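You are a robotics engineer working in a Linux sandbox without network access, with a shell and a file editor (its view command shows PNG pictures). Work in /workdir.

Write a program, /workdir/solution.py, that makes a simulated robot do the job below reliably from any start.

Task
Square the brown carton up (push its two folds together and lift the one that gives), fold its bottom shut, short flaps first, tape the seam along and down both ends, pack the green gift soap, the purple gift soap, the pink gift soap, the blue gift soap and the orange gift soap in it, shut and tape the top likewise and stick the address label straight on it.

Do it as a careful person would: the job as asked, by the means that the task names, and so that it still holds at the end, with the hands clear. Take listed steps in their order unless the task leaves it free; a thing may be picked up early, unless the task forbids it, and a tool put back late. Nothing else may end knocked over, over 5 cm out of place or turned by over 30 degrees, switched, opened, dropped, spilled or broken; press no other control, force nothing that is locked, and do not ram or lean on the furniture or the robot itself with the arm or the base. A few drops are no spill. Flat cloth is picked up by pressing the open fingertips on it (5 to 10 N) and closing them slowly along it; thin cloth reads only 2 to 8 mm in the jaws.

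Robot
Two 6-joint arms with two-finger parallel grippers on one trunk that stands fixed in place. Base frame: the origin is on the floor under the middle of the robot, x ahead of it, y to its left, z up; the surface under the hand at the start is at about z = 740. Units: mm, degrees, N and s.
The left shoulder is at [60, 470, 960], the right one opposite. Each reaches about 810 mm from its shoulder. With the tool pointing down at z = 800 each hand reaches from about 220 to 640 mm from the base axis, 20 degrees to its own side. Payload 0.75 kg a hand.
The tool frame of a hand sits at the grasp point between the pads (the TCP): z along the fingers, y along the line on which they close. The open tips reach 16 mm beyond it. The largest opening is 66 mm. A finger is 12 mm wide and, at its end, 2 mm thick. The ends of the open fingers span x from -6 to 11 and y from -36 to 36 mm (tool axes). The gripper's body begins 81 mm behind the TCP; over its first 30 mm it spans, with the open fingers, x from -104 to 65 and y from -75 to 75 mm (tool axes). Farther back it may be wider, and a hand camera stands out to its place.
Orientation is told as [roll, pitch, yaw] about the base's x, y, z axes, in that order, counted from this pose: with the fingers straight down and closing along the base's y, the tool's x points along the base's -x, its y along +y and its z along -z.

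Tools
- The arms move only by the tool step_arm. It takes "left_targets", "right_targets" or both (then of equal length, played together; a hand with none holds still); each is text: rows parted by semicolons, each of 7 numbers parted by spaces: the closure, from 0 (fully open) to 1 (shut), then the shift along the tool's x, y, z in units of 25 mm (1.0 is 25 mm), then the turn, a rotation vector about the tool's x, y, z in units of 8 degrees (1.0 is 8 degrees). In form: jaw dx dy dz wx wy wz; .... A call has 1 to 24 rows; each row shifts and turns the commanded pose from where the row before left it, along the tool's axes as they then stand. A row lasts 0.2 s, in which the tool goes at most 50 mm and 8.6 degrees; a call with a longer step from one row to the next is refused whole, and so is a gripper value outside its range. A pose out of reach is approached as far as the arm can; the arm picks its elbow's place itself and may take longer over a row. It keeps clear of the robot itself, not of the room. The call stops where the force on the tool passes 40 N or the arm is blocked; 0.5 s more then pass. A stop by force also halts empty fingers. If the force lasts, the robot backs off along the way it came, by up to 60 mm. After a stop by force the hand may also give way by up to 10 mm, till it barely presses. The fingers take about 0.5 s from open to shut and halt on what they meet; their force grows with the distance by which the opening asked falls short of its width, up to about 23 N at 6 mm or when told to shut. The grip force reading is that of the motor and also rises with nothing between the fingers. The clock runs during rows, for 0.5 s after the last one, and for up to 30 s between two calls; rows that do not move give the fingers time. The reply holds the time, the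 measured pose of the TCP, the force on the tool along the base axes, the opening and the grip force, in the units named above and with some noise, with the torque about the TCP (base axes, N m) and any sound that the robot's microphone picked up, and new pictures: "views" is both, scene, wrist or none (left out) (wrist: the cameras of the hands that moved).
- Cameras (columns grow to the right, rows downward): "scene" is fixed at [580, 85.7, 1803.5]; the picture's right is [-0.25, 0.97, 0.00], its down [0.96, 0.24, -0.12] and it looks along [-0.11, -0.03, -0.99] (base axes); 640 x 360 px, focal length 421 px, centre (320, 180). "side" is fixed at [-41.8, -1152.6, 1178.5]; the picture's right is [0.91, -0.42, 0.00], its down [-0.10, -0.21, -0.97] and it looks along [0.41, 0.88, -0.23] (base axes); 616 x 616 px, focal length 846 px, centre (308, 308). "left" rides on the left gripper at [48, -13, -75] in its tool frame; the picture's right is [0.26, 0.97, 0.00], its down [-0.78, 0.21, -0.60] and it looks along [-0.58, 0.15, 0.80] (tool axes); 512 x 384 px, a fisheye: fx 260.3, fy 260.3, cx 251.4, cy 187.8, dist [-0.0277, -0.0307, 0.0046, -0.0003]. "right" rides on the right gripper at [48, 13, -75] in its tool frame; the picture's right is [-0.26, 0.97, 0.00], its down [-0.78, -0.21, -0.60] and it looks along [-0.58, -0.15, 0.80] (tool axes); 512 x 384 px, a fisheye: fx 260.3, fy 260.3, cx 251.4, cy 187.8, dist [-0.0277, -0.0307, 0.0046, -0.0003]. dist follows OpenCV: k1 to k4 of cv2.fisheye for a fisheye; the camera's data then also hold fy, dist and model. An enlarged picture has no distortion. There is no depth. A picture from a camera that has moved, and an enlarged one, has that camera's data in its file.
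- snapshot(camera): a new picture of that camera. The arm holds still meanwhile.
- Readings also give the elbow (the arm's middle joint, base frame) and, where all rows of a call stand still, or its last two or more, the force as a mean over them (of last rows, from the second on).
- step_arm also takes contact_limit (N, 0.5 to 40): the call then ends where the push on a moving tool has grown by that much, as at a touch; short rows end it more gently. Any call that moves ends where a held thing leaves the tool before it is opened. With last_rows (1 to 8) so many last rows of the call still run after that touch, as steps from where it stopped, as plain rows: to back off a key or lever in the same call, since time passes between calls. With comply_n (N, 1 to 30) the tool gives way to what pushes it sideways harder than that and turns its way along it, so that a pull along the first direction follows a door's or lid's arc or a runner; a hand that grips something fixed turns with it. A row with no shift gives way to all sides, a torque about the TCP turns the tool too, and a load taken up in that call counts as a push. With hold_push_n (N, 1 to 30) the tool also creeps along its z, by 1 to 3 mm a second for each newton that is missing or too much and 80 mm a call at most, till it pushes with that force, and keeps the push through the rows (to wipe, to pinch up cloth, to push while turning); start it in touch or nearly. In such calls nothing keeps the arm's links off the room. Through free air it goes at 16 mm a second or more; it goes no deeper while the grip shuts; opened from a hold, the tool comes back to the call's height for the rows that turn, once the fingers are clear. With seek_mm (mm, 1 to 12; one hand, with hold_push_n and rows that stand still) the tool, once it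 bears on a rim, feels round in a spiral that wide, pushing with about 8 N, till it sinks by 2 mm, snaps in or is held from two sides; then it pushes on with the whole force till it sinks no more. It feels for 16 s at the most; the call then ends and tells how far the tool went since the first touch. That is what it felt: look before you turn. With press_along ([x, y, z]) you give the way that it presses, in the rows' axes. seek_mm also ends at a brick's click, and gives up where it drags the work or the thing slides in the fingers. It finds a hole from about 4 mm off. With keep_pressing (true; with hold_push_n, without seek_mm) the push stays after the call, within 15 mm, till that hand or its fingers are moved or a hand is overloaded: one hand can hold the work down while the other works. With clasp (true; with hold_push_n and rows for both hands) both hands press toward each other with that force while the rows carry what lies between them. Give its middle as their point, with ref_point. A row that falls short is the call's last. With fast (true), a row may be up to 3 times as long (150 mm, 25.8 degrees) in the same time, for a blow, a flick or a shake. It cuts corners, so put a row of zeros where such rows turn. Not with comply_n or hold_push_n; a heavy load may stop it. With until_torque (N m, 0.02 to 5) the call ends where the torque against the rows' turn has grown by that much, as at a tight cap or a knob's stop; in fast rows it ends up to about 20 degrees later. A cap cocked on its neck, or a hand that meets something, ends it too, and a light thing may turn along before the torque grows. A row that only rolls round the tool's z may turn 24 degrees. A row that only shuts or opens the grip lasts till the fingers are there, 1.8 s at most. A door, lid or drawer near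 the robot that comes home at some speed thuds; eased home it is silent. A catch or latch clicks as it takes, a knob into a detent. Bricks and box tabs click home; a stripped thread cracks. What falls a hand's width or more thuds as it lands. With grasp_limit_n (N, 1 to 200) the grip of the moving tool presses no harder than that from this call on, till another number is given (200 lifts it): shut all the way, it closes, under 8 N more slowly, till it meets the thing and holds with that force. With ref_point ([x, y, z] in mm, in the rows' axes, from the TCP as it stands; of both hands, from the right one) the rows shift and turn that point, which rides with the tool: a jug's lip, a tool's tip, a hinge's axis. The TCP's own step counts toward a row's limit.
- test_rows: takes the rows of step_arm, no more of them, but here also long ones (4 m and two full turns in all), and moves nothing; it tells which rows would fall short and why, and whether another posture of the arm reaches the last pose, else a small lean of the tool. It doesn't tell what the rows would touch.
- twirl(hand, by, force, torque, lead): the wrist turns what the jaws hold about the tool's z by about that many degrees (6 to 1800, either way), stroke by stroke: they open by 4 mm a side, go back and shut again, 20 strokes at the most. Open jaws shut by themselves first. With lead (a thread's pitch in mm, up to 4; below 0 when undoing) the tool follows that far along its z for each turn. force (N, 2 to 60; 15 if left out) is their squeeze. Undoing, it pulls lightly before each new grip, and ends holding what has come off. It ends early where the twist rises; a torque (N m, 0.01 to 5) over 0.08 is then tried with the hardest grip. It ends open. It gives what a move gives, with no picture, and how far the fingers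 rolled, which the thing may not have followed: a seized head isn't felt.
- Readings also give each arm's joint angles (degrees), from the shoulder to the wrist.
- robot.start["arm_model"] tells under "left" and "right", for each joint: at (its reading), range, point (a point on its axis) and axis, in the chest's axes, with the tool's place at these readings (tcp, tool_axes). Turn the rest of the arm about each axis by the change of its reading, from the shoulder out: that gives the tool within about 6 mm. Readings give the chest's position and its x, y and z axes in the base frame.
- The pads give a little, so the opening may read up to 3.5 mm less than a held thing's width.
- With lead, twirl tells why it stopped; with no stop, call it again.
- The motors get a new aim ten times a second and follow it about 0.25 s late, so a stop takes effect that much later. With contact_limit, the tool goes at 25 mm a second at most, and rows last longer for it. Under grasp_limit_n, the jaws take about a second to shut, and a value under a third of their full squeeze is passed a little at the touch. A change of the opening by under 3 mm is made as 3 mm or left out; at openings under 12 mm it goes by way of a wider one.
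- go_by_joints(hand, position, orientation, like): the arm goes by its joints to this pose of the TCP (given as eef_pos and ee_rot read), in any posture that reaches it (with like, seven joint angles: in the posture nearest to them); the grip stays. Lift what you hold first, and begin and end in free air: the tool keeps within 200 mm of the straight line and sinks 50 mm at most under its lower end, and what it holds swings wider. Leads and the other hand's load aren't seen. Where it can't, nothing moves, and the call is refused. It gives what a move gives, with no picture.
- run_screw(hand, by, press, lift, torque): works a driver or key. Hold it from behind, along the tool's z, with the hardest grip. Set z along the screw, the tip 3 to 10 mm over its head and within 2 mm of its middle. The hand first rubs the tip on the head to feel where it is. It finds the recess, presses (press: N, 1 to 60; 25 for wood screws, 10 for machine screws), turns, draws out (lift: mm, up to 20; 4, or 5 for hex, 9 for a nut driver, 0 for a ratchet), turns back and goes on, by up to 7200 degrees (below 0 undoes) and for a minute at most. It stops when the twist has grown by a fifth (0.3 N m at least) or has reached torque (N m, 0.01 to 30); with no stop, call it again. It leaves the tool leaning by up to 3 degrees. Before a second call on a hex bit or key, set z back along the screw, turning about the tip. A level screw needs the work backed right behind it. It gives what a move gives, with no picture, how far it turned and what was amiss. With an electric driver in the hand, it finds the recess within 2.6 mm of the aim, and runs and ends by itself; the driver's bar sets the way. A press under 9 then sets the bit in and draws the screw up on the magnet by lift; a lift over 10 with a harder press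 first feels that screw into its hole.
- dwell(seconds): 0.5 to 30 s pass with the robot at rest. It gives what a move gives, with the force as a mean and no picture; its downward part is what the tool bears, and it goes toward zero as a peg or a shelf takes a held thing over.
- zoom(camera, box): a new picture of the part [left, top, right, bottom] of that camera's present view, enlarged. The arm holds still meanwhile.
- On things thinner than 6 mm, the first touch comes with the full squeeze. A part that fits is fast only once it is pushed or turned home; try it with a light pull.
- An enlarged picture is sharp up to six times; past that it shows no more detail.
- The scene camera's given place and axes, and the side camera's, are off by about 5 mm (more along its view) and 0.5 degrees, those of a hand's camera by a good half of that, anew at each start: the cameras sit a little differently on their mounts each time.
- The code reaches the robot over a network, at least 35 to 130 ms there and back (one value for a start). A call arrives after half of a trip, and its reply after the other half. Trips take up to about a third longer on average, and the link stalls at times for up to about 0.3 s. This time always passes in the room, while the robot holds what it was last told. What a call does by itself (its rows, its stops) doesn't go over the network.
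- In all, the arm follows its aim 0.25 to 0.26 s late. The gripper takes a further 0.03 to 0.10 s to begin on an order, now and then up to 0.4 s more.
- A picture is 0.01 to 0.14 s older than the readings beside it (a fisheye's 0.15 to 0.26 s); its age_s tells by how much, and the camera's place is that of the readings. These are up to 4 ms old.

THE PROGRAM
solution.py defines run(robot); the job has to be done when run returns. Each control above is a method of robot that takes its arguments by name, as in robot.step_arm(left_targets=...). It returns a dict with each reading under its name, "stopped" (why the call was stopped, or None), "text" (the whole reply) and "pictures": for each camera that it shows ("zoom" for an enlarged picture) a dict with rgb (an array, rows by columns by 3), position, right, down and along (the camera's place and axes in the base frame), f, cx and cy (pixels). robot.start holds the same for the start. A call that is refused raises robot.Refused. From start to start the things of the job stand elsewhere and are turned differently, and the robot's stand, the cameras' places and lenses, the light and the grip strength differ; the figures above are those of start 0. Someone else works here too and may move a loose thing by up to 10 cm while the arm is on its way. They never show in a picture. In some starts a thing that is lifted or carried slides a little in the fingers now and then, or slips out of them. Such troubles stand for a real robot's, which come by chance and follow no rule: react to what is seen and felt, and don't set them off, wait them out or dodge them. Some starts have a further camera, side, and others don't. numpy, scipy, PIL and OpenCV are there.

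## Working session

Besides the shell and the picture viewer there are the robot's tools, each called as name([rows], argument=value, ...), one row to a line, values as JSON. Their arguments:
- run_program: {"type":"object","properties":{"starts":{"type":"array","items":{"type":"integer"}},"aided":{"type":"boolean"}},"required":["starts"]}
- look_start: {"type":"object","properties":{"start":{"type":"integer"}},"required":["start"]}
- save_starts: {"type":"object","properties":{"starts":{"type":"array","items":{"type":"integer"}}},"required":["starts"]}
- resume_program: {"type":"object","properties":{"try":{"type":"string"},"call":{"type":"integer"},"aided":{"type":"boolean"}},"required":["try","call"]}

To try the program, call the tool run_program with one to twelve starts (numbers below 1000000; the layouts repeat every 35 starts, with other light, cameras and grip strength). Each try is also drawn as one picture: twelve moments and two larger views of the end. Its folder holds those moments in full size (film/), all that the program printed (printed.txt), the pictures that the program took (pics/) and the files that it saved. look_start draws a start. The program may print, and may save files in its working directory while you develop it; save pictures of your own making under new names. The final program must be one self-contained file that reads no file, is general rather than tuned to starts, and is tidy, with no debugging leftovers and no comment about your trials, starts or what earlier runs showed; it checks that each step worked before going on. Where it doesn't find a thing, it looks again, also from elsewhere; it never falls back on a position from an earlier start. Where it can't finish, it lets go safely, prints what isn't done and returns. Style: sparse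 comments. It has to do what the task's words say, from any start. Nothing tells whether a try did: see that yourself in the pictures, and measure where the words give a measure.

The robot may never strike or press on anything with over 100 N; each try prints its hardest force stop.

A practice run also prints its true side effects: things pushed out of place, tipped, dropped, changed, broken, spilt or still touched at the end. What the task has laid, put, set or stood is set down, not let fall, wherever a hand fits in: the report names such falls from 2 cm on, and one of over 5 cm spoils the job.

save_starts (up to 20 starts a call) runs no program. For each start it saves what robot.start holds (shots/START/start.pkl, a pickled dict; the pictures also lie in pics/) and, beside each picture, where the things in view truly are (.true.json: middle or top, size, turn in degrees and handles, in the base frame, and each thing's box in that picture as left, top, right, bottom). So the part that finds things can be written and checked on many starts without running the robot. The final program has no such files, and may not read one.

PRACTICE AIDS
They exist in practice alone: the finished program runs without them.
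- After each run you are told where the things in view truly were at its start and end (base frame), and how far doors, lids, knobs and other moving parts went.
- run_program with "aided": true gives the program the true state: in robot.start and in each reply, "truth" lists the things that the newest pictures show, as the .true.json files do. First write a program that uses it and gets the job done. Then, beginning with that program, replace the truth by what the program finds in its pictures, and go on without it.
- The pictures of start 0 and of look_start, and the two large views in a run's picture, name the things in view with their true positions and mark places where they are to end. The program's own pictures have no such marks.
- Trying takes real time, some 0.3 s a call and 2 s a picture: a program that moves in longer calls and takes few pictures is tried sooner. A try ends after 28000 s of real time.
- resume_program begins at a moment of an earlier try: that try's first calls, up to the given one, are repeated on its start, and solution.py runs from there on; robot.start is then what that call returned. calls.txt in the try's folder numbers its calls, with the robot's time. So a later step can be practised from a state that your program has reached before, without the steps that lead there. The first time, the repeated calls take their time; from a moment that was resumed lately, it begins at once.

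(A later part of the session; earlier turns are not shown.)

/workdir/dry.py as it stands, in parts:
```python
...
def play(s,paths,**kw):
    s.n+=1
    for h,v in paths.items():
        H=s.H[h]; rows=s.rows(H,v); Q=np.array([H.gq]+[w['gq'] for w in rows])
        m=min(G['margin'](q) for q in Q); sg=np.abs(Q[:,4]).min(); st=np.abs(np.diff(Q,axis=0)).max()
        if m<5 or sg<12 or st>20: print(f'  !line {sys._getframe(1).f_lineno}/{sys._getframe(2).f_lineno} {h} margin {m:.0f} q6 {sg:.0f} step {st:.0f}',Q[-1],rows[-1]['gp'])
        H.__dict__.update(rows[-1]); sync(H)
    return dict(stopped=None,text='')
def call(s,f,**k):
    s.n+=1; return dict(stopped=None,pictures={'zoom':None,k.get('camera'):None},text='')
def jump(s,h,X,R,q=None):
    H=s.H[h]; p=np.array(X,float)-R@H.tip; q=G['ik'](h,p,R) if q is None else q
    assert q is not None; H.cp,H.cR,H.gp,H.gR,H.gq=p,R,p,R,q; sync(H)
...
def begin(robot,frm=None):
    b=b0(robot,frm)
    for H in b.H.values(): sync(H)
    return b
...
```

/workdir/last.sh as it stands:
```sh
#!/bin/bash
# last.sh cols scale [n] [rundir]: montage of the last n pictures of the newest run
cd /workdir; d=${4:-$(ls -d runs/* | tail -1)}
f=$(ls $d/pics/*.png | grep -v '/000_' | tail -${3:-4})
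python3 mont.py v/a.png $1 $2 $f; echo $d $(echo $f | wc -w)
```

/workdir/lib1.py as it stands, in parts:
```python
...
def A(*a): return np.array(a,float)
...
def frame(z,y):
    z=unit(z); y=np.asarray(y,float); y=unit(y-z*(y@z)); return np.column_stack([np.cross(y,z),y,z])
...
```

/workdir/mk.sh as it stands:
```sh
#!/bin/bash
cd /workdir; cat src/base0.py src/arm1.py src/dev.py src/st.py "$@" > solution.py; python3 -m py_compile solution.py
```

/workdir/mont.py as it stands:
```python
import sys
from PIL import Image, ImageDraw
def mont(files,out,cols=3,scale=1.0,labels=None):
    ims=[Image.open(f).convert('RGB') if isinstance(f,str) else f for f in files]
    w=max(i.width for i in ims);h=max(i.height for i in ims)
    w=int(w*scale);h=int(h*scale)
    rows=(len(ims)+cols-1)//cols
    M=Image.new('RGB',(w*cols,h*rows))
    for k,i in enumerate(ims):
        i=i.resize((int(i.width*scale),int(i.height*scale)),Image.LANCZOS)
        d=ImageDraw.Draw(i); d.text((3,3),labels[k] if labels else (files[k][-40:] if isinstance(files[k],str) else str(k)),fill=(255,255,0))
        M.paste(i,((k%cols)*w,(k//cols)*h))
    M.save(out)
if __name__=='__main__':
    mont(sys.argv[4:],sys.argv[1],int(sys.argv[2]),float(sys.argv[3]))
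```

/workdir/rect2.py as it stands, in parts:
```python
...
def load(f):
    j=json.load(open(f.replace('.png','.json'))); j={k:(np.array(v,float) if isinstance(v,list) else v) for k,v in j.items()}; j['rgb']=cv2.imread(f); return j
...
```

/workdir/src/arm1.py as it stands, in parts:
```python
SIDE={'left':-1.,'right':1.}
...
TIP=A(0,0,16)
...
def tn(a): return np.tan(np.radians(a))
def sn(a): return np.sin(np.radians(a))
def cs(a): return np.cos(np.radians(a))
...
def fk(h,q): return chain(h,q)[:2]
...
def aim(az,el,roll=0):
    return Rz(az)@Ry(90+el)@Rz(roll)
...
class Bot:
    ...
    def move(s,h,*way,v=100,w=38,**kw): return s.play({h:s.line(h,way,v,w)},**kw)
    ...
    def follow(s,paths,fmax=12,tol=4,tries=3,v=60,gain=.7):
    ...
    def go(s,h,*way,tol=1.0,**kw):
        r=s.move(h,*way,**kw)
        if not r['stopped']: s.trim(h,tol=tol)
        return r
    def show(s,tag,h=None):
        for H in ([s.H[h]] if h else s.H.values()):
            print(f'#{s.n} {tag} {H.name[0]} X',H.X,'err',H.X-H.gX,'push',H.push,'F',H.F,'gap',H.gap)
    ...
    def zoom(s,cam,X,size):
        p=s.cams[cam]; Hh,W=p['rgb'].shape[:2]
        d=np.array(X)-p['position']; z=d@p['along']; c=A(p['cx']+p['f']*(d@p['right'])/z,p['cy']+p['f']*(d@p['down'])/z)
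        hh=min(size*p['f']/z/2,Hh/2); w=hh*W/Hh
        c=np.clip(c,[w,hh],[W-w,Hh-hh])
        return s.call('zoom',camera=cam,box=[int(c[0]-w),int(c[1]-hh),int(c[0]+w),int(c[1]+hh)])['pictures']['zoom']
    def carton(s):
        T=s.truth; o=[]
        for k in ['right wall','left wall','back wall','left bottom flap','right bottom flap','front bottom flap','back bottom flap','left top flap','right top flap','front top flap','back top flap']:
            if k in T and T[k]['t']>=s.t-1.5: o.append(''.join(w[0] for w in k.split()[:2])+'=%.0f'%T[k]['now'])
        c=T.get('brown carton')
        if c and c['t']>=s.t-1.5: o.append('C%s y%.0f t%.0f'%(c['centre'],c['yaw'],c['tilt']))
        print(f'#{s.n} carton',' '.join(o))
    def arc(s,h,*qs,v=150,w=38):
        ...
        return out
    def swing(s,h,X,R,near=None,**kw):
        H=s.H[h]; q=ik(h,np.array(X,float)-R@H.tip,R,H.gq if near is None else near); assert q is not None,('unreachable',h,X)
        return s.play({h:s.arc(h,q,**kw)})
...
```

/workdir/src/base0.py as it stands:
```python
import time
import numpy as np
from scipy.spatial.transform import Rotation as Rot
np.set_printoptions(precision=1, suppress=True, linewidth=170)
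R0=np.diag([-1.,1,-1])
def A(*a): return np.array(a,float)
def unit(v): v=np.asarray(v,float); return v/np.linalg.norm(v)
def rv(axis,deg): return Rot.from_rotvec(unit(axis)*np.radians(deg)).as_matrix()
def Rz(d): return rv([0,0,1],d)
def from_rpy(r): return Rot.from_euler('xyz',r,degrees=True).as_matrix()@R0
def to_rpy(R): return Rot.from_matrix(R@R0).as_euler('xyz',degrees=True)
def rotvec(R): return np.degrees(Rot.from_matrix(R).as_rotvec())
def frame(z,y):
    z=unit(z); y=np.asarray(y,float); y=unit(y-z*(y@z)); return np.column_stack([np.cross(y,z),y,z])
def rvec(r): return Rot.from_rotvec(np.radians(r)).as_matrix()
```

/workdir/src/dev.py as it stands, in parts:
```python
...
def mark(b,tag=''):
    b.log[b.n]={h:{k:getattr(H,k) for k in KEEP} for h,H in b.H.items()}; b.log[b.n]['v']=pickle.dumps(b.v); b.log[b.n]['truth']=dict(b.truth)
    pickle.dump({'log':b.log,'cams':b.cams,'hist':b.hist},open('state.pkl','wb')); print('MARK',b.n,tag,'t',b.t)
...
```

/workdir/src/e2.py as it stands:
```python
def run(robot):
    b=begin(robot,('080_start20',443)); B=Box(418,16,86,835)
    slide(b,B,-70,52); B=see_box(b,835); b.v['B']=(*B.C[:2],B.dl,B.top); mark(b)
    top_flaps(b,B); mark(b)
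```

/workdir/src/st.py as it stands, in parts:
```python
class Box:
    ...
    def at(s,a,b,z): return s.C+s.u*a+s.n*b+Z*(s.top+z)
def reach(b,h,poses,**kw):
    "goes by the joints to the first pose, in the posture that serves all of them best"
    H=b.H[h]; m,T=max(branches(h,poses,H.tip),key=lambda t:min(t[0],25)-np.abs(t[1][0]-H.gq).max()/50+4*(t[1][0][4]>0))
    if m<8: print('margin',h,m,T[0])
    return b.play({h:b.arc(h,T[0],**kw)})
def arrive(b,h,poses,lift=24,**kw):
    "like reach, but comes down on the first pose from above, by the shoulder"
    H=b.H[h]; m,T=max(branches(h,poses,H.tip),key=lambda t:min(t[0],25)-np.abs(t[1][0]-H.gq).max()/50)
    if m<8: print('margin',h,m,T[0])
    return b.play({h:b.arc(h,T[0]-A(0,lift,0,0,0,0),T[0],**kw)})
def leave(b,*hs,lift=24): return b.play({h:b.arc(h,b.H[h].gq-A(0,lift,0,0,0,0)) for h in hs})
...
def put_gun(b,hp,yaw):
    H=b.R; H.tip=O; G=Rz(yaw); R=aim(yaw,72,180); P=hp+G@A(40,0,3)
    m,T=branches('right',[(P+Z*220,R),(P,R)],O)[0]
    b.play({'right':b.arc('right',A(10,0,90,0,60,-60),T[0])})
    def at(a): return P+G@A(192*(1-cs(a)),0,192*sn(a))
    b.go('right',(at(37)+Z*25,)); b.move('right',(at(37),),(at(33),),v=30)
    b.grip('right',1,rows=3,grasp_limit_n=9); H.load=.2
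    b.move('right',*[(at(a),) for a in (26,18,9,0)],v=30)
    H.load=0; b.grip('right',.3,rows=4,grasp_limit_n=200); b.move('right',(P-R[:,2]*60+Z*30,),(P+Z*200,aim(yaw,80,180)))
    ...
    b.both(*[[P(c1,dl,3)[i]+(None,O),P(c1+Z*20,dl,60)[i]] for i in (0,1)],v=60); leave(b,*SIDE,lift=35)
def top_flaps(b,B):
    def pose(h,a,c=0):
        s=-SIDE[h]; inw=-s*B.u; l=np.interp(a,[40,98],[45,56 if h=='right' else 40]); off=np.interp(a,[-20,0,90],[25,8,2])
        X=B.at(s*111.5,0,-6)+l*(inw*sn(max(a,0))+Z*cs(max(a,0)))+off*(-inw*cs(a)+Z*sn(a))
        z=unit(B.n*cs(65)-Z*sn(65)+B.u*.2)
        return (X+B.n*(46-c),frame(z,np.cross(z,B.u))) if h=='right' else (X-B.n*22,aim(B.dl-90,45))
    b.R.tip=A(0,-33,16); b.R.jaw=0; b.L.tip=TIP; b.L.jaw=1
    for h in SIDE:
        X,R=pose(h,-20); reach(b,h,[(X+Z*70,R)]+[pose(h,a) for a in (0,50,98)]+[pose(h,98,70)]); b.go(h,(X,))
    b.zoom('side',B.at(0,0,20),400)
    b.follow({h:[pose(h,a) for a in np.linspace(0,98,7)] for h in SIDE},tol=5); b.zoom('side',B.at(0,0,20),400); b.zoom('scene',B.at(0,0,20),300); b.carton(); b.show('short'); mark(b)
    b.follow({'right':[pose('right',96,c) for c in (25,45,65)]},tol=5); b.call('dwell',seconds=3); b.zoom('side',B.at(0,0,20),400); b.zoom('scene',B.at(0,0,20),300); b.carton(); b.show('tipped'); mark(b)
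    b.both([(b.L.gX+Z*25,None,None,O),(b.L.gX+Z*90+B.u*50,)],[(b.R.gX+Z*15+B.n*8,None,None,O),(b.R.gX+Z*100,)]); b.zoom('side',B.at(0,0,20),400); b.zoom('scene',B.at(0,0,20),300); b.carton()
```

resume_program(try="080_start20", call=443, aided=true)

```text
start 20: the program crashed; ended at 658 s after 13 calls; force stops 0; side effects: none; picture: runs/081_start20/film.png
truly, at the start (base frame, mm): brown carton middle [478.0, 74.0, 742.0], turned -85.0 degrees; green gift soap middle [615.0, 306.0, 764.0], turned 100.0 degrees; brown carton inside top [438.0, 70.0, 818.0], turned -85.0 degrees; purple gift soap middle [602.0, 415.0, 764.0], turned 93.0 degrees; pink gift soap middle [531.0, 296.0, 764.0], turned 95.0 degrees; blue gift soap middle [517.0, 405.0, 764.0], turned 102.0 degrees; orange gift soap middle [440.0, 340.0, 764.0], turned 99.0 degrees; address label middle [372.0, -438.0, 824.0], turned -89.0 degrees; brown carton back bottom flap middle [408.0, -83.0, 751.0], turned to 0.0 degrees (shut 90.0, open 0.0); brown carton right bottom flap middle [415.0, -118.0, 744.0], turned to -0.0 degrees (shut 90.0, open 0.0); brown carton front bottom flap middle [394.0, 66.0, 742.0], turned to 0.0 degrees (shut 90.0, open 0.0); brown carton back wall middle [491.0, -76.0, 751.0], turned to 178.0 degrees (shut 90.0, open 0.0); brown carton left bottom flap middle [395.0, 101.0, 748.0], turned to 0.0 degrees (shut 90.0, open 0.0); brown carton right wall middle [495.0, -111.0, 744.0], turned to 2.0 degrees (shut 90.0, open 0.0); soap board middle [524.0, 351.0, 744.0], turned 97.0 degrees; brown carton left wall middle [474.0, 109.0, 748.0], turned to 2.0 degrees (shut 90.0, open 0.0)
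truly, at the end (base frame, mm): brown carton middle [418.0, 103.0, 787.0], turned -1.0 degrees; green gift soap middle [475.0, 1.0, 762.0], turned 85.0 degrees; brown carton inside top [417.0, 26.0, 748.0], turned -1.0 degrees; purple gift soap middle [364.0, 7.0, 762.0], turned 90.0 degrees; pink gift soap middle [418.0, 7.0, 759.0], turned 85.0 degrees; blue gift soap middle [490.0, 15.0, 792.0], turned 117.0 degrees; orange gift soap middle [364.0, 7.0, 792.0], turned 92.0 degrees; address label middle [372.0, -439.0, 824.0], turned -89.0 degrees; brown carton right top flap middle [531.0, 24.0, 867.0], turned to 1.0 degrees (shut 90.0, open 0.0); brown carton back top flap middle [421.0, -51.0, 871.0], turned to 0.2 degrees (shut 90.0, open 0.0); carton leaflet middle [733.0, -10.0, 873.0], turned -90.0 degrees; brown carton right wall middle [531.0, 23.0, 787.0], turned to 87.6 degrees (shut 90.0, open 0.0); brown carton back wall middle [421.0, -51.0, 787.0], turned to 92.4 degrees (shut 90.0, open 0.0); brown carton front top flap middle [418.0, 102.0, 871.0], turned to 0.5 degrees (shut 90.0, open 0.0); brown carton left top flap middle [308.0, 28.0, 867.0], turned to 0.0 degrees (shut 90.0, open 0.0); red tape gun middle [463.0, -313.0, 778.0], turned 3.0 degrees
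truly, parts that move: brown carton back bottom flap turns from 90 (shut) to 0 (open) degrees: 0 at the start, 0 to 90.3 on the way, 90.1 at the end; brown carton right bottom flap turns from 90 (shut) to 0 (open) degrees: -0 at the start, -0 to 90 on the way, 89.8 at the end; brown carton front bottom flap turns from 90 (shut) to 0 (open) degrees: 0 at the start, 0 to 90.2 on the way, 90.1 at the end; brown carton back wall turns from 90 (shut) to 0 (open) degrees: 178 at the start, 92.4 to 178 on the way, 92.4 at the end; brown carton left bottom flap turns from 90 (shut) to 0 (open) degrees: 0 at the start, 0 to 91.2 on the way, 89.8 at the end; brown carton right wall turns from 90 (shut) to 0 (open) degrees: 2 at the start, 2 to 87.6 on the way, 87.6 at the end; brown carton left wall turns from 90 (shut) to 0 (open) degrees: 2 at the start, 2 to 87.6 on the way, 87.6 at the end; brown carton back top flap turns from 90 (shut) to 0 (open) degrees: 0.1 at the start, -1.2 to 0.2 on the way, 0.2 at the end
NOTE 444 left hand out of reach, approached as far as the arm can: row 10 (row 10: the arm can't take that pose from this posture; short by 15.0 mm and 5.0 degrees)
NOTE 448 left hand out of reach, approached as far as the arm can: row 16 (row 16: joint 6 at its end (1 is at the shoulder); short by 3.0 mm and 2.0 degrees)
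NOTE 449 left hand out of reach, approached as far as the arm can: row 1 (row 1: joint 6 at its end (1 is at the shoulder); short by 3.0 mm and 2.0 degrees)
#449 slid l X [593.3 143.3 965.6] err [133.9 152.6 165.6] push [-4.3 -5.5  0. ] F [-10.2   4.3   0.9] gap 0.0
#449 slid r X [ 389.1 -137.2  804.6] err [25.8 -4.9  4.6] push [4.3 5.5 0. ] F [ 7.6  3.  -8.2] gap 65.7
NOTE 451 left hand out of reach, approached as far as the arm can: row 6 (row 6: joint 6 at its end (1 is at the shoulder); short by 29.0 mm and 3.0 degrees)
#452 carton lw=88 bw=92 bb=90 lt=0 rt=1 ft=0 bt=0 C[418.0, 103.0, 787.0] y-1 t90
box [418.3  26.5 787. ] 90.2
MARK 452  t 650.5
NOTE 453 left hand out of reach, approached as far as the arm can: row 16 (row 16: the arm is stretched; short by 19.0 mm and 5.0 degrees)
NOTE 454 left hand out of reach, approached as far as the arm can: row 4 (row 4: joint 2 at its end (1 is at the shoulder); short by 9.0 mm and 0.0 degrees)
Traceback (most recent call last):
  File "solution.py", line 397, in run
    top_flaps(b,B); mark(b)
    ~~~~~~~~~^^^^^
  File "solution.py", line 389, in top_flaps
    X,R=pose(h,-20); reach(b,h,[(X+Z*70,R)]+[pose(h,a) for a in (0,50,98)]+[pose(h,98,70)]); b.go(h,(X,))
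                     ~~~~~^^^^^^^^^^^^^^^^^^^^^^^^^^^^^^^^^^^^^^^^^^^^^^^^^^^^^^^^^^^^^^^^^
  File "solution.py", line 277, in reach
    H=b.H[h]; m,T=max(branches(h,poses,H.tip),key=lambda t:min(t[0],25)-np.abs(t[1][0]-H.gq).max()/50+4*(t[1][0][4]>0))
                  ~~~^^^^^^^^^^^^^^^^^^^^^^^^^^^^^^^^^^^^^^^^^^^^^^^^^^^^^^^^^^^^^^^^^^^^^^^^^^^^^^^^^^^^^^^^^^^^^^^^^^
ValueError: max() iterable argument is empty
```

```bash
cd /workdir; ./last.sh 4 0.6 8
```

```text
runs/081_start20 2
```

View /workdir/v/a.png

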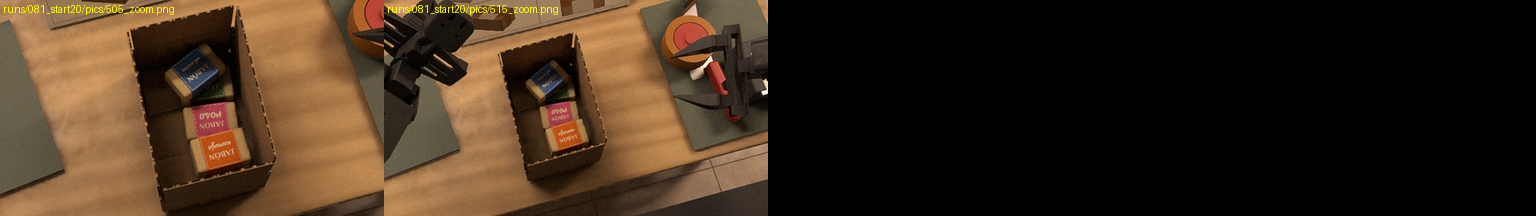

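```bash
cd /workdir; python3 - <<'E'
import re
s=open('src/arm1.py').read()
s=s.replace("    def swing(s,h,X,R","""    def glide(s,h,*qs,**kw):
        H=s.H[h]; todo=[]; q0=H.gq
        for q in qs:
            if q0[4]*q[4]<0:
                t=np.clip((abs(q0[4])+A(-14,14))/abs(q-q0)[4],0,1)
                s.play({h:s.arc(h,*todo,q0+(q-q0)*t[0],**kw)}); todo=[]
                k=q0+(q-q0)*t[1]; p,R=fk(h,k); s.jump(h,p+R@H.tip,R,k)
            todo.append(q); q0=q
        return s.play({h:s.arc(h,*todo,**kw)})
    def swing(s,h,X,R""")
open('src/arm1.py','w').write(s)
s=open('src/st.py').read()
s=s.replace("return b.play({h:b.arc(h,T[0],**kw)})","return b.glide(h,T[0],**kw)").replace("return b.play({h:b.arc(h,T[0]-A(0,lift,0,0,0,0),T[0],**kw)})","return b.glide(h,T[0]-A(0,lift,0,0,0,0),T[0],**kw)")
s=s.replace("b.play({'right':b.arc('right',A(10,0,90,0,60,-60),T[0])})","b.glide('right',A(10,0,90,0,60,-60),T[0])")
open('src/st.py','w').write(s)
E
./mk.sh src/e2.py; python3 dry.py; rm -f v/a.png
```

```text
dry ok
```

resume_program(try="080_start20", call=443, aided=true)

```text
start 20: the program crashed; ended at 667 s after 16 calls; force stops 0; side effects: none; picture: runs/082_start20/film.png
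truly, at the start (base frame, mm): brown carton middle [478.0, 74.0, 742.0], turned -85.0 degrees; green gift soap middle [615.0, 306.0, 764.0], turned 100.0 degrees; brown carton inside top [438.0, 70.0, 818.0], turned -85.0 degrees; purple gift soap middle [602.0, 415.0, 764.0], turned 93.0 degrees; pink gift soap middle [531.0, 296.0, 764.0], turned 95.0 degrees; blue gift soap middle [517.0, 405.0, 764.0], turned 102.0 degrees; orange gift soap middle [440.0, 340.0, 764.0], turned 99.0 degrees; address label middle [372.0, -438.0, 824.0], turned -89.0 degrees; brown carton back bottom flap middle [408.0, -83.0, 751.0], turned to 0.0 degrees (shut 90.0, open 0.0); brown carton right bottom flap middle [415.0, -118.0, 744.0], turned to -0.0 degrees (shut 90.0, open 0.0); brown carton front bottom flap middle [394.0, 66.0, 742.0], turned to 0.0 degrees (shut 90.0, open 0.0); brown carton back wall middle [491.0, -76.0, 751.0], turned to 178.0 degrees (shut 90.0, open 0.0); brown carton left bottom flap middle [395.0, 101.0, 748.0], turned to 0.0 degrees (shut 90.0, open 0.0); brown carton right wall middle [495.0, -111.0, 744.0], turned to 2.0 degrees (shut 90.0, open 0.0); soap board middle [524.0, 351.0, 744.0], turned 97.0 degrees; brown carton left wall middle [474.0, 109.0, 748.0], turned to 2.0 degrees (shut 90.0, open 0.0)
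truly, at the end (base frame, mm): brown carton middle [480.0, -23.0, 787.0], turned -34.0 degrees; green gift soap middle [474.0, -139.0, 762.0], turned 53.0 degrees; brown carton inside top [437.0, -87.0, 748.0], turned -34.0 degrees; pink gift soap middle [429.0, -104.0, 759.0], turned 53.0 degrees; blue gift soap middle [493.0, -135.0, 792.0], turned 84.0 degrees; orange gift soap middle [383.0, -75.0, 792.0], turned 60.0 degrees; address label middle [372.0, -439.0, 824.0], turned -89.0 degrees; brown carton left top flap middle [347.0, -27.0, 867.0], turned to 0.0 degrees (shut 90.0, open 0.0); brown carton left wall middle [347.0, -27.0, 787.0], turned to 87.6 degrees (shut 90.0, open 0.0); brown carton left bottom flap middle [379.0, -47.0, 745.0], turned to 89.8 degrees (shut 90.0, open 0.0); brown carton back top flap middle [400.0, -154.0, 871.0], turned to 0.2 degrees (shut 90.0, open 0.0); brown carton front top flap middle [480.0, -23.0, 871.0], turned to 0.5 degrees (shut 90.0, open 0.0); brown carton back wall middle [400.0, -154.0, 787.0], turned to 92.4 degrees (shut 90.0, open 0.0); brown carton back bottom flap middle [421.0, -123.0, 742.0], turned to 90.1 degrees (shut 90.0, open 0.0); brown carton front bottom flap middle [459.0, -55.0, 742.0], turned to 90.1 degrees (shut 90.0, open 0.0); brown carton right bottom flap middle [500.0, -131.0, 745.0], turned to 89.8 degrees (shut 90.0, open 0.0)
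truly, parts that move: brown carton back bottom flap turns from 90 (shut) to 0 (open) degrees: 0 at the start, 0 to 90.1 on the way, 90.1 at the end; brown carton right bottom flap turns from 90 (shut) to 0 (open) degrees: -0 at the start, -0 to 89.8 on the way, 89.8 at the end; brown carton front bottom flap turns from 90 (shut) to 0 (open) degrees: 0 at the start, 0 to 90.1 on the way, 90.1 at the end; brown carton back wall turns from 90 (shut) to 0 (open) degrees: 178 at the start, 92.4 to 178 on the way, 92.4 at the end; brown carton left bottom flap turns from 90 (shut) to 0 (open) degrees: 0 at the start, 0 to 89.8 on the way, 89.8 at the end; brown carton right wall turns from 90 (shut) to 0 (open) degrees: 2 at the start, 2 to 87.6 on the way, 87.6 at the end; brown carton left wall turns from 90 (shut) to 0 (open) degrees: 2 at the start, 2 to 87.6 on the way, 87.6 at the end; brown carton front top flap turns from 90 (shut) to 0 (open) degrees: 0.5 at the start, 0.5 to 0.5 on the way, 0.5 at the end
#450 slid l X [450.1 -13.1 796.8] err [-9.3 -3.8 -3.2] push [-4.3 -5.5  0. ] F [-9.5 14.4  4.5] gap 0.0
#450 slid r X [ 363.2 -134.6  797.9] err [-0.2 -2.3 -2.1] push [4.3 5.5 0. ] F [ 2.2 -1.1 -9.2] gap 65.7
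#453 carton lw=88 bw=92 lb=90 bb=90 lt=0 rt=1 ft=0 bt=0 C[480.0, -23.0, 787.0] y-34 t90
box [438.6 -87.3 787. ] 57.2
MARK 453  t 658.4
Traceback (most recent call last):
  File "solution.py", line 406, in run
    top_flaps(b,B); mark(b)
    ~~~~~~~~~^^^^^
  File "solution.py", line 398, in top_flaps
    X,R=pose(h,-20); reach(b,h,[(X+Z*70,R)]+[pose(h,a) for a in (0,50,98)]+[pose(h,98,70)]); b.go(h,(X,))
                     ~~~~~^^^^^^^^^^^^^^^^^^^^^^^^^^^^^^^^^^^^^^^^^^^^^^^^^^^^^^^^^^^^^^^^^
  File "solution.py", line 286, in reach
    H=b.H[h]; m,T=max(branches(h,poses,H.tip),key=lambda t:min(t[0],25)-np.abs(t[1][0]-H.gq).max()/50+4*(t[1][0][4]>0))
                  ~~~^^^^^^^^^^^^^^^^^^^^^^^^^^^^^^^^^^^^^^^^^^^^^^^^^^^^^^^^^^^^^^^^^^^^^^^^^^^^^^^^^^^^^^^^^^^^^^^^^^
ValueError: max() iterable argument is empty
```

```bash
cd /workdir; ./last.sh 4 0.6 8
```

```text
runs/082_start20 2
```

View /workdir/v/a.png

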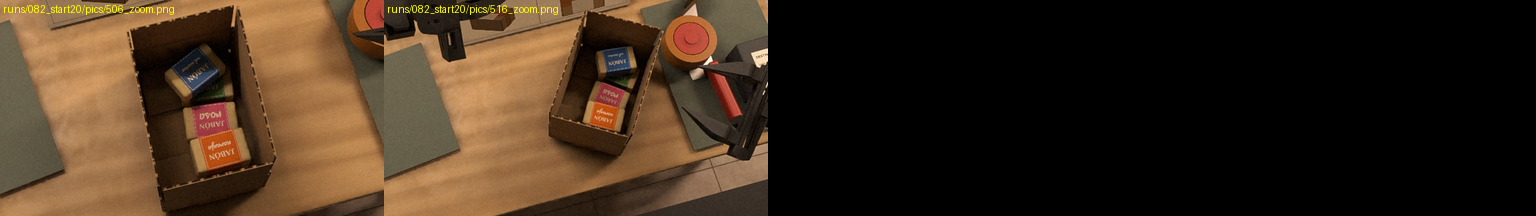

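```bash
cd /workdir; python3 - <<'E'
s=open('src/st.py').read()
s=s[:s.index('def top_flaps')]+'''def top_flaps(b,B):
    def pose(h,a,c=None,roll=0):
        s=-SIDE[h]; inw=-s*B.u; l=np.interp(a,[40,98],[48,50 if h=='right' else 38]); off=np.interp(a,[-20,0,90],[25,8,2])
        X=B.at(s*111.5,0,-6)+l*(inw*sn(max(a,0))+Z*cs(max(a,0)))+off*(-inw*cs(a)+Z*sn(a))
        if h=='right': return X+B.n*(20 if c is None else c),frame(-Z+tn(15)*B.n+tn(np.interp(a,[0,80],[3,8]))*inw,B.u)
        return X+B.n*(42 if c is None else c),aim(B.dl-90,40,roll)
    b.R.tip=TIP; b.R.jaw=1; b.L.tip=A(0,-33,16); b.L.jaw=0
    for h in SIDE:
        X,R=pose(h,-20); reach(b,h,[(X+Z*70-B.n*70*(h=='right'),R)]+[pose(h,a) for a in (0,50,98)]+[pose(h,98,-30,40)]); b.go(h,(X,))
    look=lambda t:(b.zoom('side',B.at(0,0,20),400),b.zoom('scene',B.at(0,0,20),300),b.carton(),b.show(t),mark(b))
    b.follow({h:[pose(h,a) for a in np.linspace(0,98,7)] for h in SIDE},tol=5); look('short')
    b.follow({'right':[pose('right',96,c) for c in (5,-10,-10,-10,-10)],'left':[pose('left',97,c,r) for c,r in ((38,20),(30,40),(10,40),(-10,40),(-30,40))]},tol=5); look('tipped')
    b.move('right',(b.R.gX+Z*20,None,None,O),(b.R.gX+Z*100,))
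    b.follow({'left':[pose('left',95,c,r) for c,r in ((-36,28),(-42,16))]},tol=5); b.call('dwell',seconds=4); look('down')
    b.move('left',(b.L.gX+Z*25+B.n*25,None,None,O),(b.L.gX+Z*60+B.n*50+B.u*20,),(b.L.gX+Z*100+B.n*50+B.u*60,)); look('free')
'''
open('src/st.py','w').write(s)
open('src/e2.py','w').write('''def run(robot):
    b=begin(robot,('082_start20',453)); B=Box(*b.v['B'])
    top_flaps(b,B)
''')
E
./mk.sh src/e2.py; python3 dry.py; rm -f v/a.png; tail -3 runs/082_start20/calls.txt; grep -c . runs/082_start20/calls.txt
```

```text
dry ok
457 664.8 s step_arm
458 665.8 s step_arm
459 666.8 s step_arm
459
```

resume_program(try="082_start20", call=453, aided=true)

```text
start 20: the program ran to its end; ended at 709 s after 48 calls; force stops 0; side effects: none; picture: runs/083_start20/film.png
truly, at the start (base frame, mm): brown carton middle [478.0, 74.0, 742.0], turned -85.0 degrees; green gift soap middle [615.0, 306.0, 764.0], turned 100.0 degrees; brown carton inside top [438.0, 70.0, 818.0], turned -85.0 degrees; purple gift soap middle [602.0, 415.0, 764.0], turned 93.0 degrees; pink gift soap middle [531.0, 296.0, 764.0], turned 95.0 degrees; blue gift soap middle [517.0, 405.0, 764.0], turned 102.0 degrees; orange gift soap middle [440.0, 340.0, 764.0], turned 99.0 degrees; address label middle [372.0, -438.0, 824.0], turned -89.0 degrees; brown carton back bottom flap middle [408.0, -83.0, 751.0], turned to 0.0 degrees (shut 90.0, open 0.0); brown carton right bottom flap middle [415.0, -118.0, 744.0], turned to -0.0 degrees (shut 90.0, open 0.0); brown carton front bottom flap middle [394.0, 66.0, 742.0], turned to 0.0 degrees (shut 90.0, open 0.0); brown carton back wall middle [491.0, -76.0, 751.0], turned to 178.0 degrees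 (shut 90.0, open 0.0); brown carton left bottom flap middle [395.0, 101.0, 748.0], turned to 0.0 degrees (shut 90.0, open 0.0); brown carton right wall middle [495.0, -111.0, 744.0], turned to 2.0 degrees (shut 90.0, open 0.0); soap board middle [524.0, 351.0, 744.0], turned 97.0 degrees; brown carton left wall middle [474.0, 109.0, 748.0], turned to 2.0 degrees (shut 90.0, open 0.0)
truly, at the end (base frame, mm): brown carton middle [447.0, -47.0, 787.0], turned -24.0 degrees; green gift soap middle [460.0, -163.0, 762.0], turned 62.0 degrees; brown carton inside top [415.0, -117.0, 748.0], turned -24.0 degrees; purple gift soap middle [359.0, -114.0, 762.0], turned 67.0 degrees; pink gift soap middle [409.0, -135.0, 758.0], turned 62.0 degrees; blue gift soap middle [478.0, -156.0, 792.0], turned 94.0 degrees; orange gift soap middle [359.0, -114.0, 792.0], turned 69.0 degrees; address label middle [372.0, -439.0, 824.0], turned -89.0 degrees; brown carton right top flap middle [490.0, -152.0, 850.0], turned to 56.7 degrees (shut 90.0, open 0.0); brown carton front top flap middle [447.0, -46.0, 871.0], turned to -1.4 degrees (shut 90.0, open 0.0); brown carton back top flap middle [389.0, -191.0, 871.0], turned to -1.4 degrees (shut 90.0, open 0.0); brown carton left top flap middle [347.0, -85.0, 847.0], turned to 61.8 degrees (shut 90.0, open 0.0); brown carton right wall middle [520.0, -164.0, 787.0], turned to 87.6 degrees (shut 90.0, open 0.0); brown carton back wall middle [389.0, -190.0, 787.0], turned to 92.4 degrees (shut 90.0, open 0.0); brown carton left wall middle [316.0, -73.0, 787.0], turned to 87.6 degrees (shut 90.0, open 0.0); brown carton right bottom flap middle [485.0, -150.0, 745.0], turned to 89.7 degrees (shut 90.0, open 0.0)
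truly, parts that move: brown carton back bottom flap turns from 90 (shut) to 0 (open) degrees: 0 at the start, 0 to 90.1 on the way, 90 at the end; brown carton right bottom flap turns from 90 (shut) to 0 (open) degrees: -0 at the start, -0 to 89.8 on the way, 89.7 at the end; brown carton front bottom flap turns from 90 (shut) to 0 (open) degrees: 0 at the start, 0 to 90.1 on the way, 90 at the end; brown carton back wall turns from 90 (shut) to 0 (open) degrees: 178 at the start, 92.4 to 178 on the way, 92.4 at the end; brown carton left bottom flap turns from 90 (shut) to 0 (open) degrees: 0 at the start, 0 to 89.8 on the way, 89.7 at the end; brown carton right wall turns from 90 (shut) to 0 (open) degrees: 2 at the start, 2 to 87.6 on the way, 87.6 at the end; brown carton left wall turns from 90 (shut) to 0 (open) degrees: 2 at the start, 2 to 87.6 on the way, 87.6 at the end; brown carton front top flap turns from 90 (shut) to 0 (open) degrees: 0.5 at the start, -1.4 to 7.7 on the way, -1.4 at the end
#482 carton rw=88 lw=88 rb=90 fb=90 lt=106 rt=101 ft=0 bt=0 C[480.0, -23.0, 787.0] y-34 t90
#482 short l X [400.1 -10.6 824.6] err [ 0.6  1.5 -1.1] push [-0.1  0.3 -6.7] F [ 2.7 -2.3  5.9] gap 65.9
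#482 short r X [ 500.4 -102.4  824.7] err [-0.8  1.5  0.6] push [ 0.5 -2.1 -1. ] F [-0.6  2.4  7.4] gap 0.0
MARK 482  t 689.4
#492 carton rw=88 lw=88 bw=92 rb=90 lt=105 rt=101 ft=8 bt=-1 C[455.0, -45.0, 787.0] y-27 t90
#492 tipped l X [364.4 -70.9 825.7] err [ 3.8  1.9 -0.6] push [-1.9 -2.2 -3.7] F [-3.9 17.1  6.1] gap 65.9
#492 tipped r X [ 486.2 -133.2  825.9] err [ 1.3 -4.1  0.1] push [  0.6   1.6 -10.2] F [8.7 5.3 1.8] gap 0.0
MARK 492  t 697.5
#498 carton lw=88 lb=90 fb=90 bb=90 lt=101 rt=57 ft=2 bt=-1 C[447.0, -48.0, 787.0] y-24 t90
#498 down l X [351.5 -85.5 829.6] err [-2.9 -2.5  2. ] push [-2.4 -1.7 -3.3] F [ 3.1 -1.7  6.7] gap 65.9
#498 down r X [ 488.3 -131.   927.7] err [ 3.3 -1.9  1.9] push [0. 0. 0.] F [ 2.6  1.4 -6.1] gap 0.0
MARK 498  t 706.5
#501 carton rw=88 lw=88 bw=92 rb=90 lt=62 rt=57 ft=-1 bt=-1 C[447.0, -47.0, 787.0] y-24 t90
#501 free l X [330.3 -10.1 926.1] err [-0.8 -1.5 -1.6] push [0. 0. 0.] F [  5.5 -12.1  -5.6] gap 65.9
#501 free r X [ 488.2 -131.   927.8] err [ 3.2 -1.9  2. ] push [0. 0. 0.] F [ 2.1  1.9 -6.6] gap 0.0
MARK 501  t 708.9
```

```bash
cd /workdir; ./last.sh 4 0.6 8
```

```text
runs/083_start20 8
```

View /workdir/v/a.png

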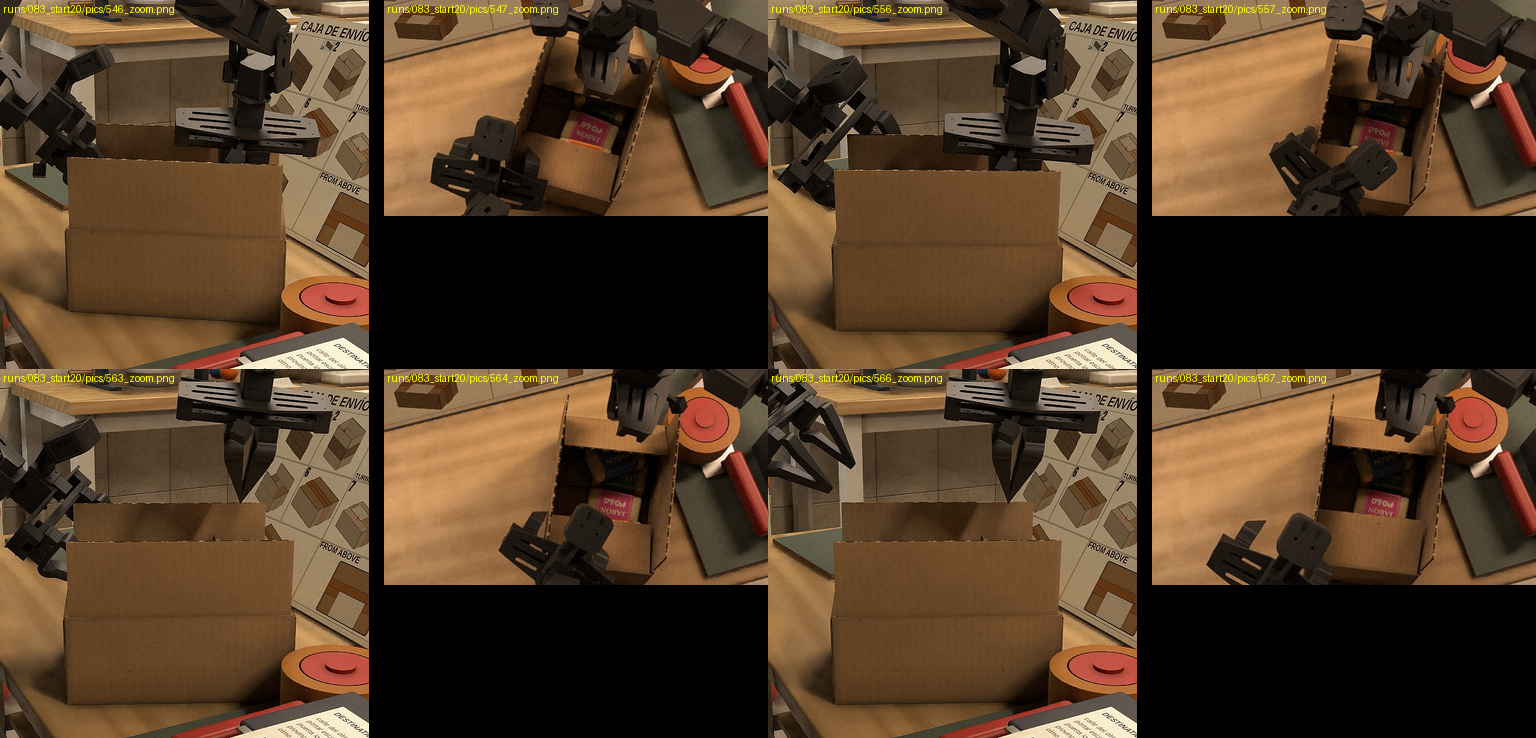

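```bash
cd /workdir; python3 mont.py v/a.png 2 1.2 runs/083_start20/pics/{557,564}_zoom.png; cat runs/083_start20/calls.txt | tail -22 | head -14; python3 - <<'E'
import pickle,numpy as np
np.set_printoptions(precision=1,suppress=True,linewidth=170)
S=pickle.load(open('/workdir/runs/083_start20/state.pkl','rb'))
for h in S['hist']:
    if h['n']>=480 and h['h']=='left': print(h['n'],h['gq'],h['q']-h['gq'],h['F'],h['T']*10)
E
```

```text
480 689.4 s step_arm
481 689.5 s zoom
482 689.6 s zoom
483 690.8 s step_arm
484 692.1 s step_arm
485 693.1 s step_arm
486 693.9 s step_arm
487 694.9 s step_arm
488 695.7 s step_arm
489 696.5 s step_arm
490 697.5 s step_arm
491 697.6 s zoom
492 697.7 s zoom
493 699.9 s step_arm
480 [ 59.1  33.3 102.2 -96.4  20.  114.4] [-0.2  0.   0.3 -0.9 -0.1  1.9] [ 2.7 -2.3  5.9] [-2.3 -1.3  1.3]
483 [ 59.4  33.3  99.6 -89.2  20.   87. ] [-0.4  0.   0.1  0.2 -0.2  0.5] [-3.1  9.3  6.7] [-2.1  1.6 -2.8]
484 [ 60.6  34.   96.2 -81.6  21.2  59.7] [-0.2 -0.   0.2  0.  -0.3  0.4] [-3.3  9.9  5.9] [-1.1  0.5 -1.5]
485 [ 62.8  35.4  93.5 -77.7  23.1  57. ] [-0.8 -0.1  0.1  0.9 -0.  -0.8] [-2.1 11.3  6.9] [-1.9  1.9 -2.4]
486 [ 62.8  35.4  93.5 -77.7  23.1  57. ] [-0.4 -0.   0.   0.3 -0.1  0.2] [-0.1  4.7  5.5] [ 0.7 -0.6  3.2]
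487 [ 64.9  37.   90.5 -74.1  25.1  54.5] [-0.3  0.   0.1 -0.  -0.3  0.9] [-2.7 13.6  6.3] [-2.5  1.  -2.9]
488 [ 64.9  37.   90.5 -74.1  25.1  54.5] [-0.3  0.1 -0.   0.3 -0.2  0.6] [-2.9 12.7  6. ] [-2.4  0.6 -3.1]
489 [ 64.9  37.   90.5 -74.1  25.1  54.5] [-0.3  0.1 -0.   0.3 -0.2  0.6] [-1.1  9.   6.6] [-0.7  0.3  1.7]
490 [ 67.   38.7  87.2 -70.7  27.1  52.1] [-0.5  0.   0.1  0.5 -0.3  1.3] [-3.9 17.1  6.1] [-2.7  0.3 -1. ]
494 [ 67.4  38.8  87.7 -71.8  27.2  65.7] [ 0.1 -0.   0.   0.1 -0.5  0.1] [ 3.  -1.4  6. ] [ 1.1 -1.   2.8]
495 [ 68.   39.1  88.1 -73.3  27.5  79.7] [ 0.1 -0.2 -0.   0.3 -0.5 -0. ] [ 3.7 -1.1  5.6] [-0.9  0.4  0.8]
499 [ 67.1  16.3 105.5 -63.7  28.8  68.2] [ 0.1  0.3 -0.  -0.5 -0.2  0.5] [  5.5 -12.1  -5.6] [-1.8 -0.2 -3. ]
```

View /workdir/v/a.png

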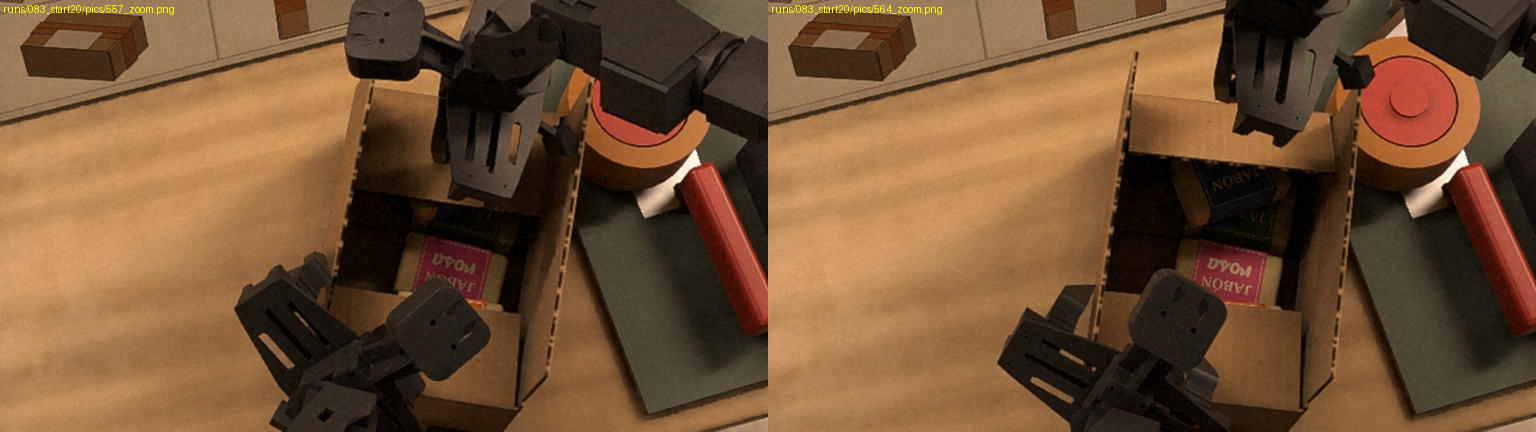

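```bash
cd /workdir; cat > src/e2.py <<'E'
def run(robot):
    b=begin(robot,('083_start20',482)); B=Box(*b.v['B'])
    def look(t): b.zoom('scene',B.at(0,0,20),300); b.carton(); b.show(t,'left')
    F=A(0,0,-10)
    P=lambda c,r,z=-11:(B.at(74,c,z),aim(B.dl-90,40,r),None,F)
    b.move('left',P(25,0),v=30); look('slid')
    b.move('left',P(45,0),P(48,40),P(45,65),v=30); look('rolled')
    for c in (30,15,0):
        b.move('left',P(c,65),v=30); look('c%d'%c)
    b.zoom('side',B.at(0,0,20),400); mark(b)
E
./mk.sh src/e2.py; python3 dry.py; rm -f v/a.png
```

```text
dry ok
```

resume_program(try="083_start20", call=482, aided=true)

```text
start 20: the program ran to its end; ended at 698 s after 11 calls; force stops 0; side effects: parcel left top is still touched; parcel right top is still touched; parcel front top is still touched; picture: runs/084_start20/film.png
truly, at the start (base frame, mm): brown carton middle [478.0, 74.0, 742.0], turned -85.0 degrees; green gift soap middle [615.0, 306.0, 764.0], turned 100.0 degrees; brown carton inside top [438.0, 70.0, 818.0], turned -85.0 degrees; purple gift soap middle [602.0, 415.0, 764.0], turned 93.0 degrees; pink gift soap middle [531.0, 296.0, 764.0], turned 95.0 degrees; blue gift soap middle [517.0, 405.0, 764.0], turned 102.0 degrees; orange gift soap middle [440.0, 340.0, 764.0], turned 99.0 degrees; address label middle [372.0, -438.0, 824.0], turned -89.0 degrees; brown carton back bottom flap middle [408.0, -83.0, 751.0], turned to 0.0 degrees (shut 90.0, open 0.0); brown carton right bottom flap middle [415.0, -118.0, 744.0], turned to -0.0 degrees (shut 90.0, open 0.0); brown carton front bottom flap middle [394.0, 66.0, 742.0], turned to 0.0 degrees (shut 90.0, open 0.0); brown carton back wall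 middle [491.0, -76.0, 751.0], turned to 178.0 degrees (shut 90.0, open 0.0); brown carton left bottom flap middle [395.0, 101.0, 748.0], turned to 0.0 degrees (shut 90.0, open 0.0); brown carton right wall middle [495.0, -111.0, 744.0], turned to 2.0 degrees (shut 90.0, open 0.0); soap board middle [524.0, 351.0, 744.0], turned 97.0 degrees; brown carton left wall middle [474.0, 109.0, 748.0], turned to 2.0 degrees (shut 90.0, open 0.0)
truly, at the end (base frame, mm): brown carton middle [483.0, -36.0, 787.0], turned -32.0 degrees; green gift soap middle [481.0, -152.0, 762.0], turned 55.0 degrees; brown carton inside top [443.0, -101.0, 748.0], turned -32.0 degrees; purple gift soap middle [388.0, -91.0, 762.0], turned 60.0 degrees; pink gift soap middle [435.0, -118.0, 758.0], turned 55.0 degrees; blue gift soap middle [501.0, -147.0, 792.0], turned 86.0 degrees; orange gift soap middle [388.0, -91.0, 792.0], turned 62.0 degrees; address label middle [372.0, -439.0, 824.0], turned -89.0 degrees; brown carton right top flap middle [508.0, -143.0, 821.0], turned to 102.5 degrees (shut 90.0, open 0.0); brown carton front top flap middle [480.0, -40.0, 871.0], turned to 7.6 degrees (shut 90.0, open 0.0); brown carton right wall middle [541.0, -161.0, 787.0], turned to 87.6 degrees (shut 90.0, open 0.0); brown carton left top flap middle [382.0, -62.0, 819.0], turned to 105.2 degrees (shut 90.0, open 0.0); brown carton right bottom flap middle [507.0, -143.0, 745.0], turned to 89.7 degrees (shut 90.0, open 0.0); brown carton left wall middle [350.0, -44.0, 787.0], turned to 87.6 degrees (shut 90.0, open 0.0); brown carton front bottom flap middle [463.0, -68.0, 742.0], turned to 90.0 degrees (shut 90.0, open 0.0); brown carton back top flap middle [408.0, -170.0, 871.0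], turned to 0.2 degrees (shut 90.0, open 0.0)
truly, parts that move: brown carton back bottom flap turns from 90 (shut) to 0 (open) degrees: 0 at the start, 0 to 90.1 on the way, 90.1 at the end; brown carton right bottom flap turns from 90 (shut) to 0 (open) degrees: -0 at the start, -0 to 89.8 on the way, 89.7 at the end; brown carton front bottom flap turns from 90 (shut) to 0 (open) degrees: 0 at the start, 0 to 90.1 on the way, 90 at the end; brown carton back wall turns from 90 (shut) to 0 (open) degrees: 178 at the start, 92.4 to 178 on the way, 92.4 at the end; brown carton left bottom flap turns from 90 (shut) to 0 (open) degrees: 0 at the start, 0 to 89.8 on the way, 89.7 at the end; brown carton right wall turns from 90 (shut) to 0 (open) degrees: 2 at the start, 2 to 87.6 on the way, 87.6 at the end; brown carton left wall turns from 90 (shut) to 0 (open) degrees: 2 at the start, 2 to 87.6 on the way, 87.6 at the end; brown carton back top flap turns from 90 (shut) to 0 (open) degrees: 0.2 at the start, 0.2 to 0.2 on the way, 0.2 at the end
#484 carton rw=88 lw=88 bw=92 lb=90 rb=90 fb=90 lt=106 rt=102 ft=0 bt=0 C[480.0, -23.0, 787.0] y-34 t90
#484 slid l X [392.9 -24.3 824.7] err [3.  1.9 0.7] push [  0.   0. -10.] F [-2.2  7.5  9.9] gap 65.9
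#486 carton rw=88 lw=88 bw=92 rb=90 fb=90 lt=105 rt=102 ft=4 bt=0 C[480.0, -24.0, 787.0] y-34 t90
#486 rolled l X [397.2 -11.9 823.4] err [-3.5 -2.5 -0.6] push [  0.   0. -10.] F [-5.3  9.  10.7] gap 65.2
#488 carton rw=88 lw=88 bw=92 rb=90 fb=90 lt=105 rt=102 ft=7 bt=0 C[482.0, -26.0, 787.0] y-34 t90
#488 c30 l X [398.8 -15.  823.1] err [ 6.2  7.  -0.9] push [  0.   0. -10.] F [-5.6 16.1 13.6] gap 65.1
#490 carton rw=88 lw=88 bw=92 rb=90 fb=90 lt=105 rt=102 ft=8 bt=0 C[483.0, -31.0, 787.0] y-33 t90
#490 c15 l X [400.4 -21.3 823.4] err [15.9 13.3 -0.6] push [  0.   0. -10.] F [-5.  17.6 12.3] gap 65.1
#492 carton rw=88 lw=88 bw=92 rb=90 fb=90 lt=105 rt=102 ft=8 bt=0 C[483.0, -36.0, 787.0] y-32 t90
#492 c0 l X [400.4 -27.9 823.5] err [24.  19.3 -0.5] push [  0.   0. -10.] F [-3.6 18.7 13.4] gap 65.1
MARK 493  t 698.2
```

```bash
cd /workdir; ./last.sh 3 0.7 6
```

```text
runs/084_start20 6
```

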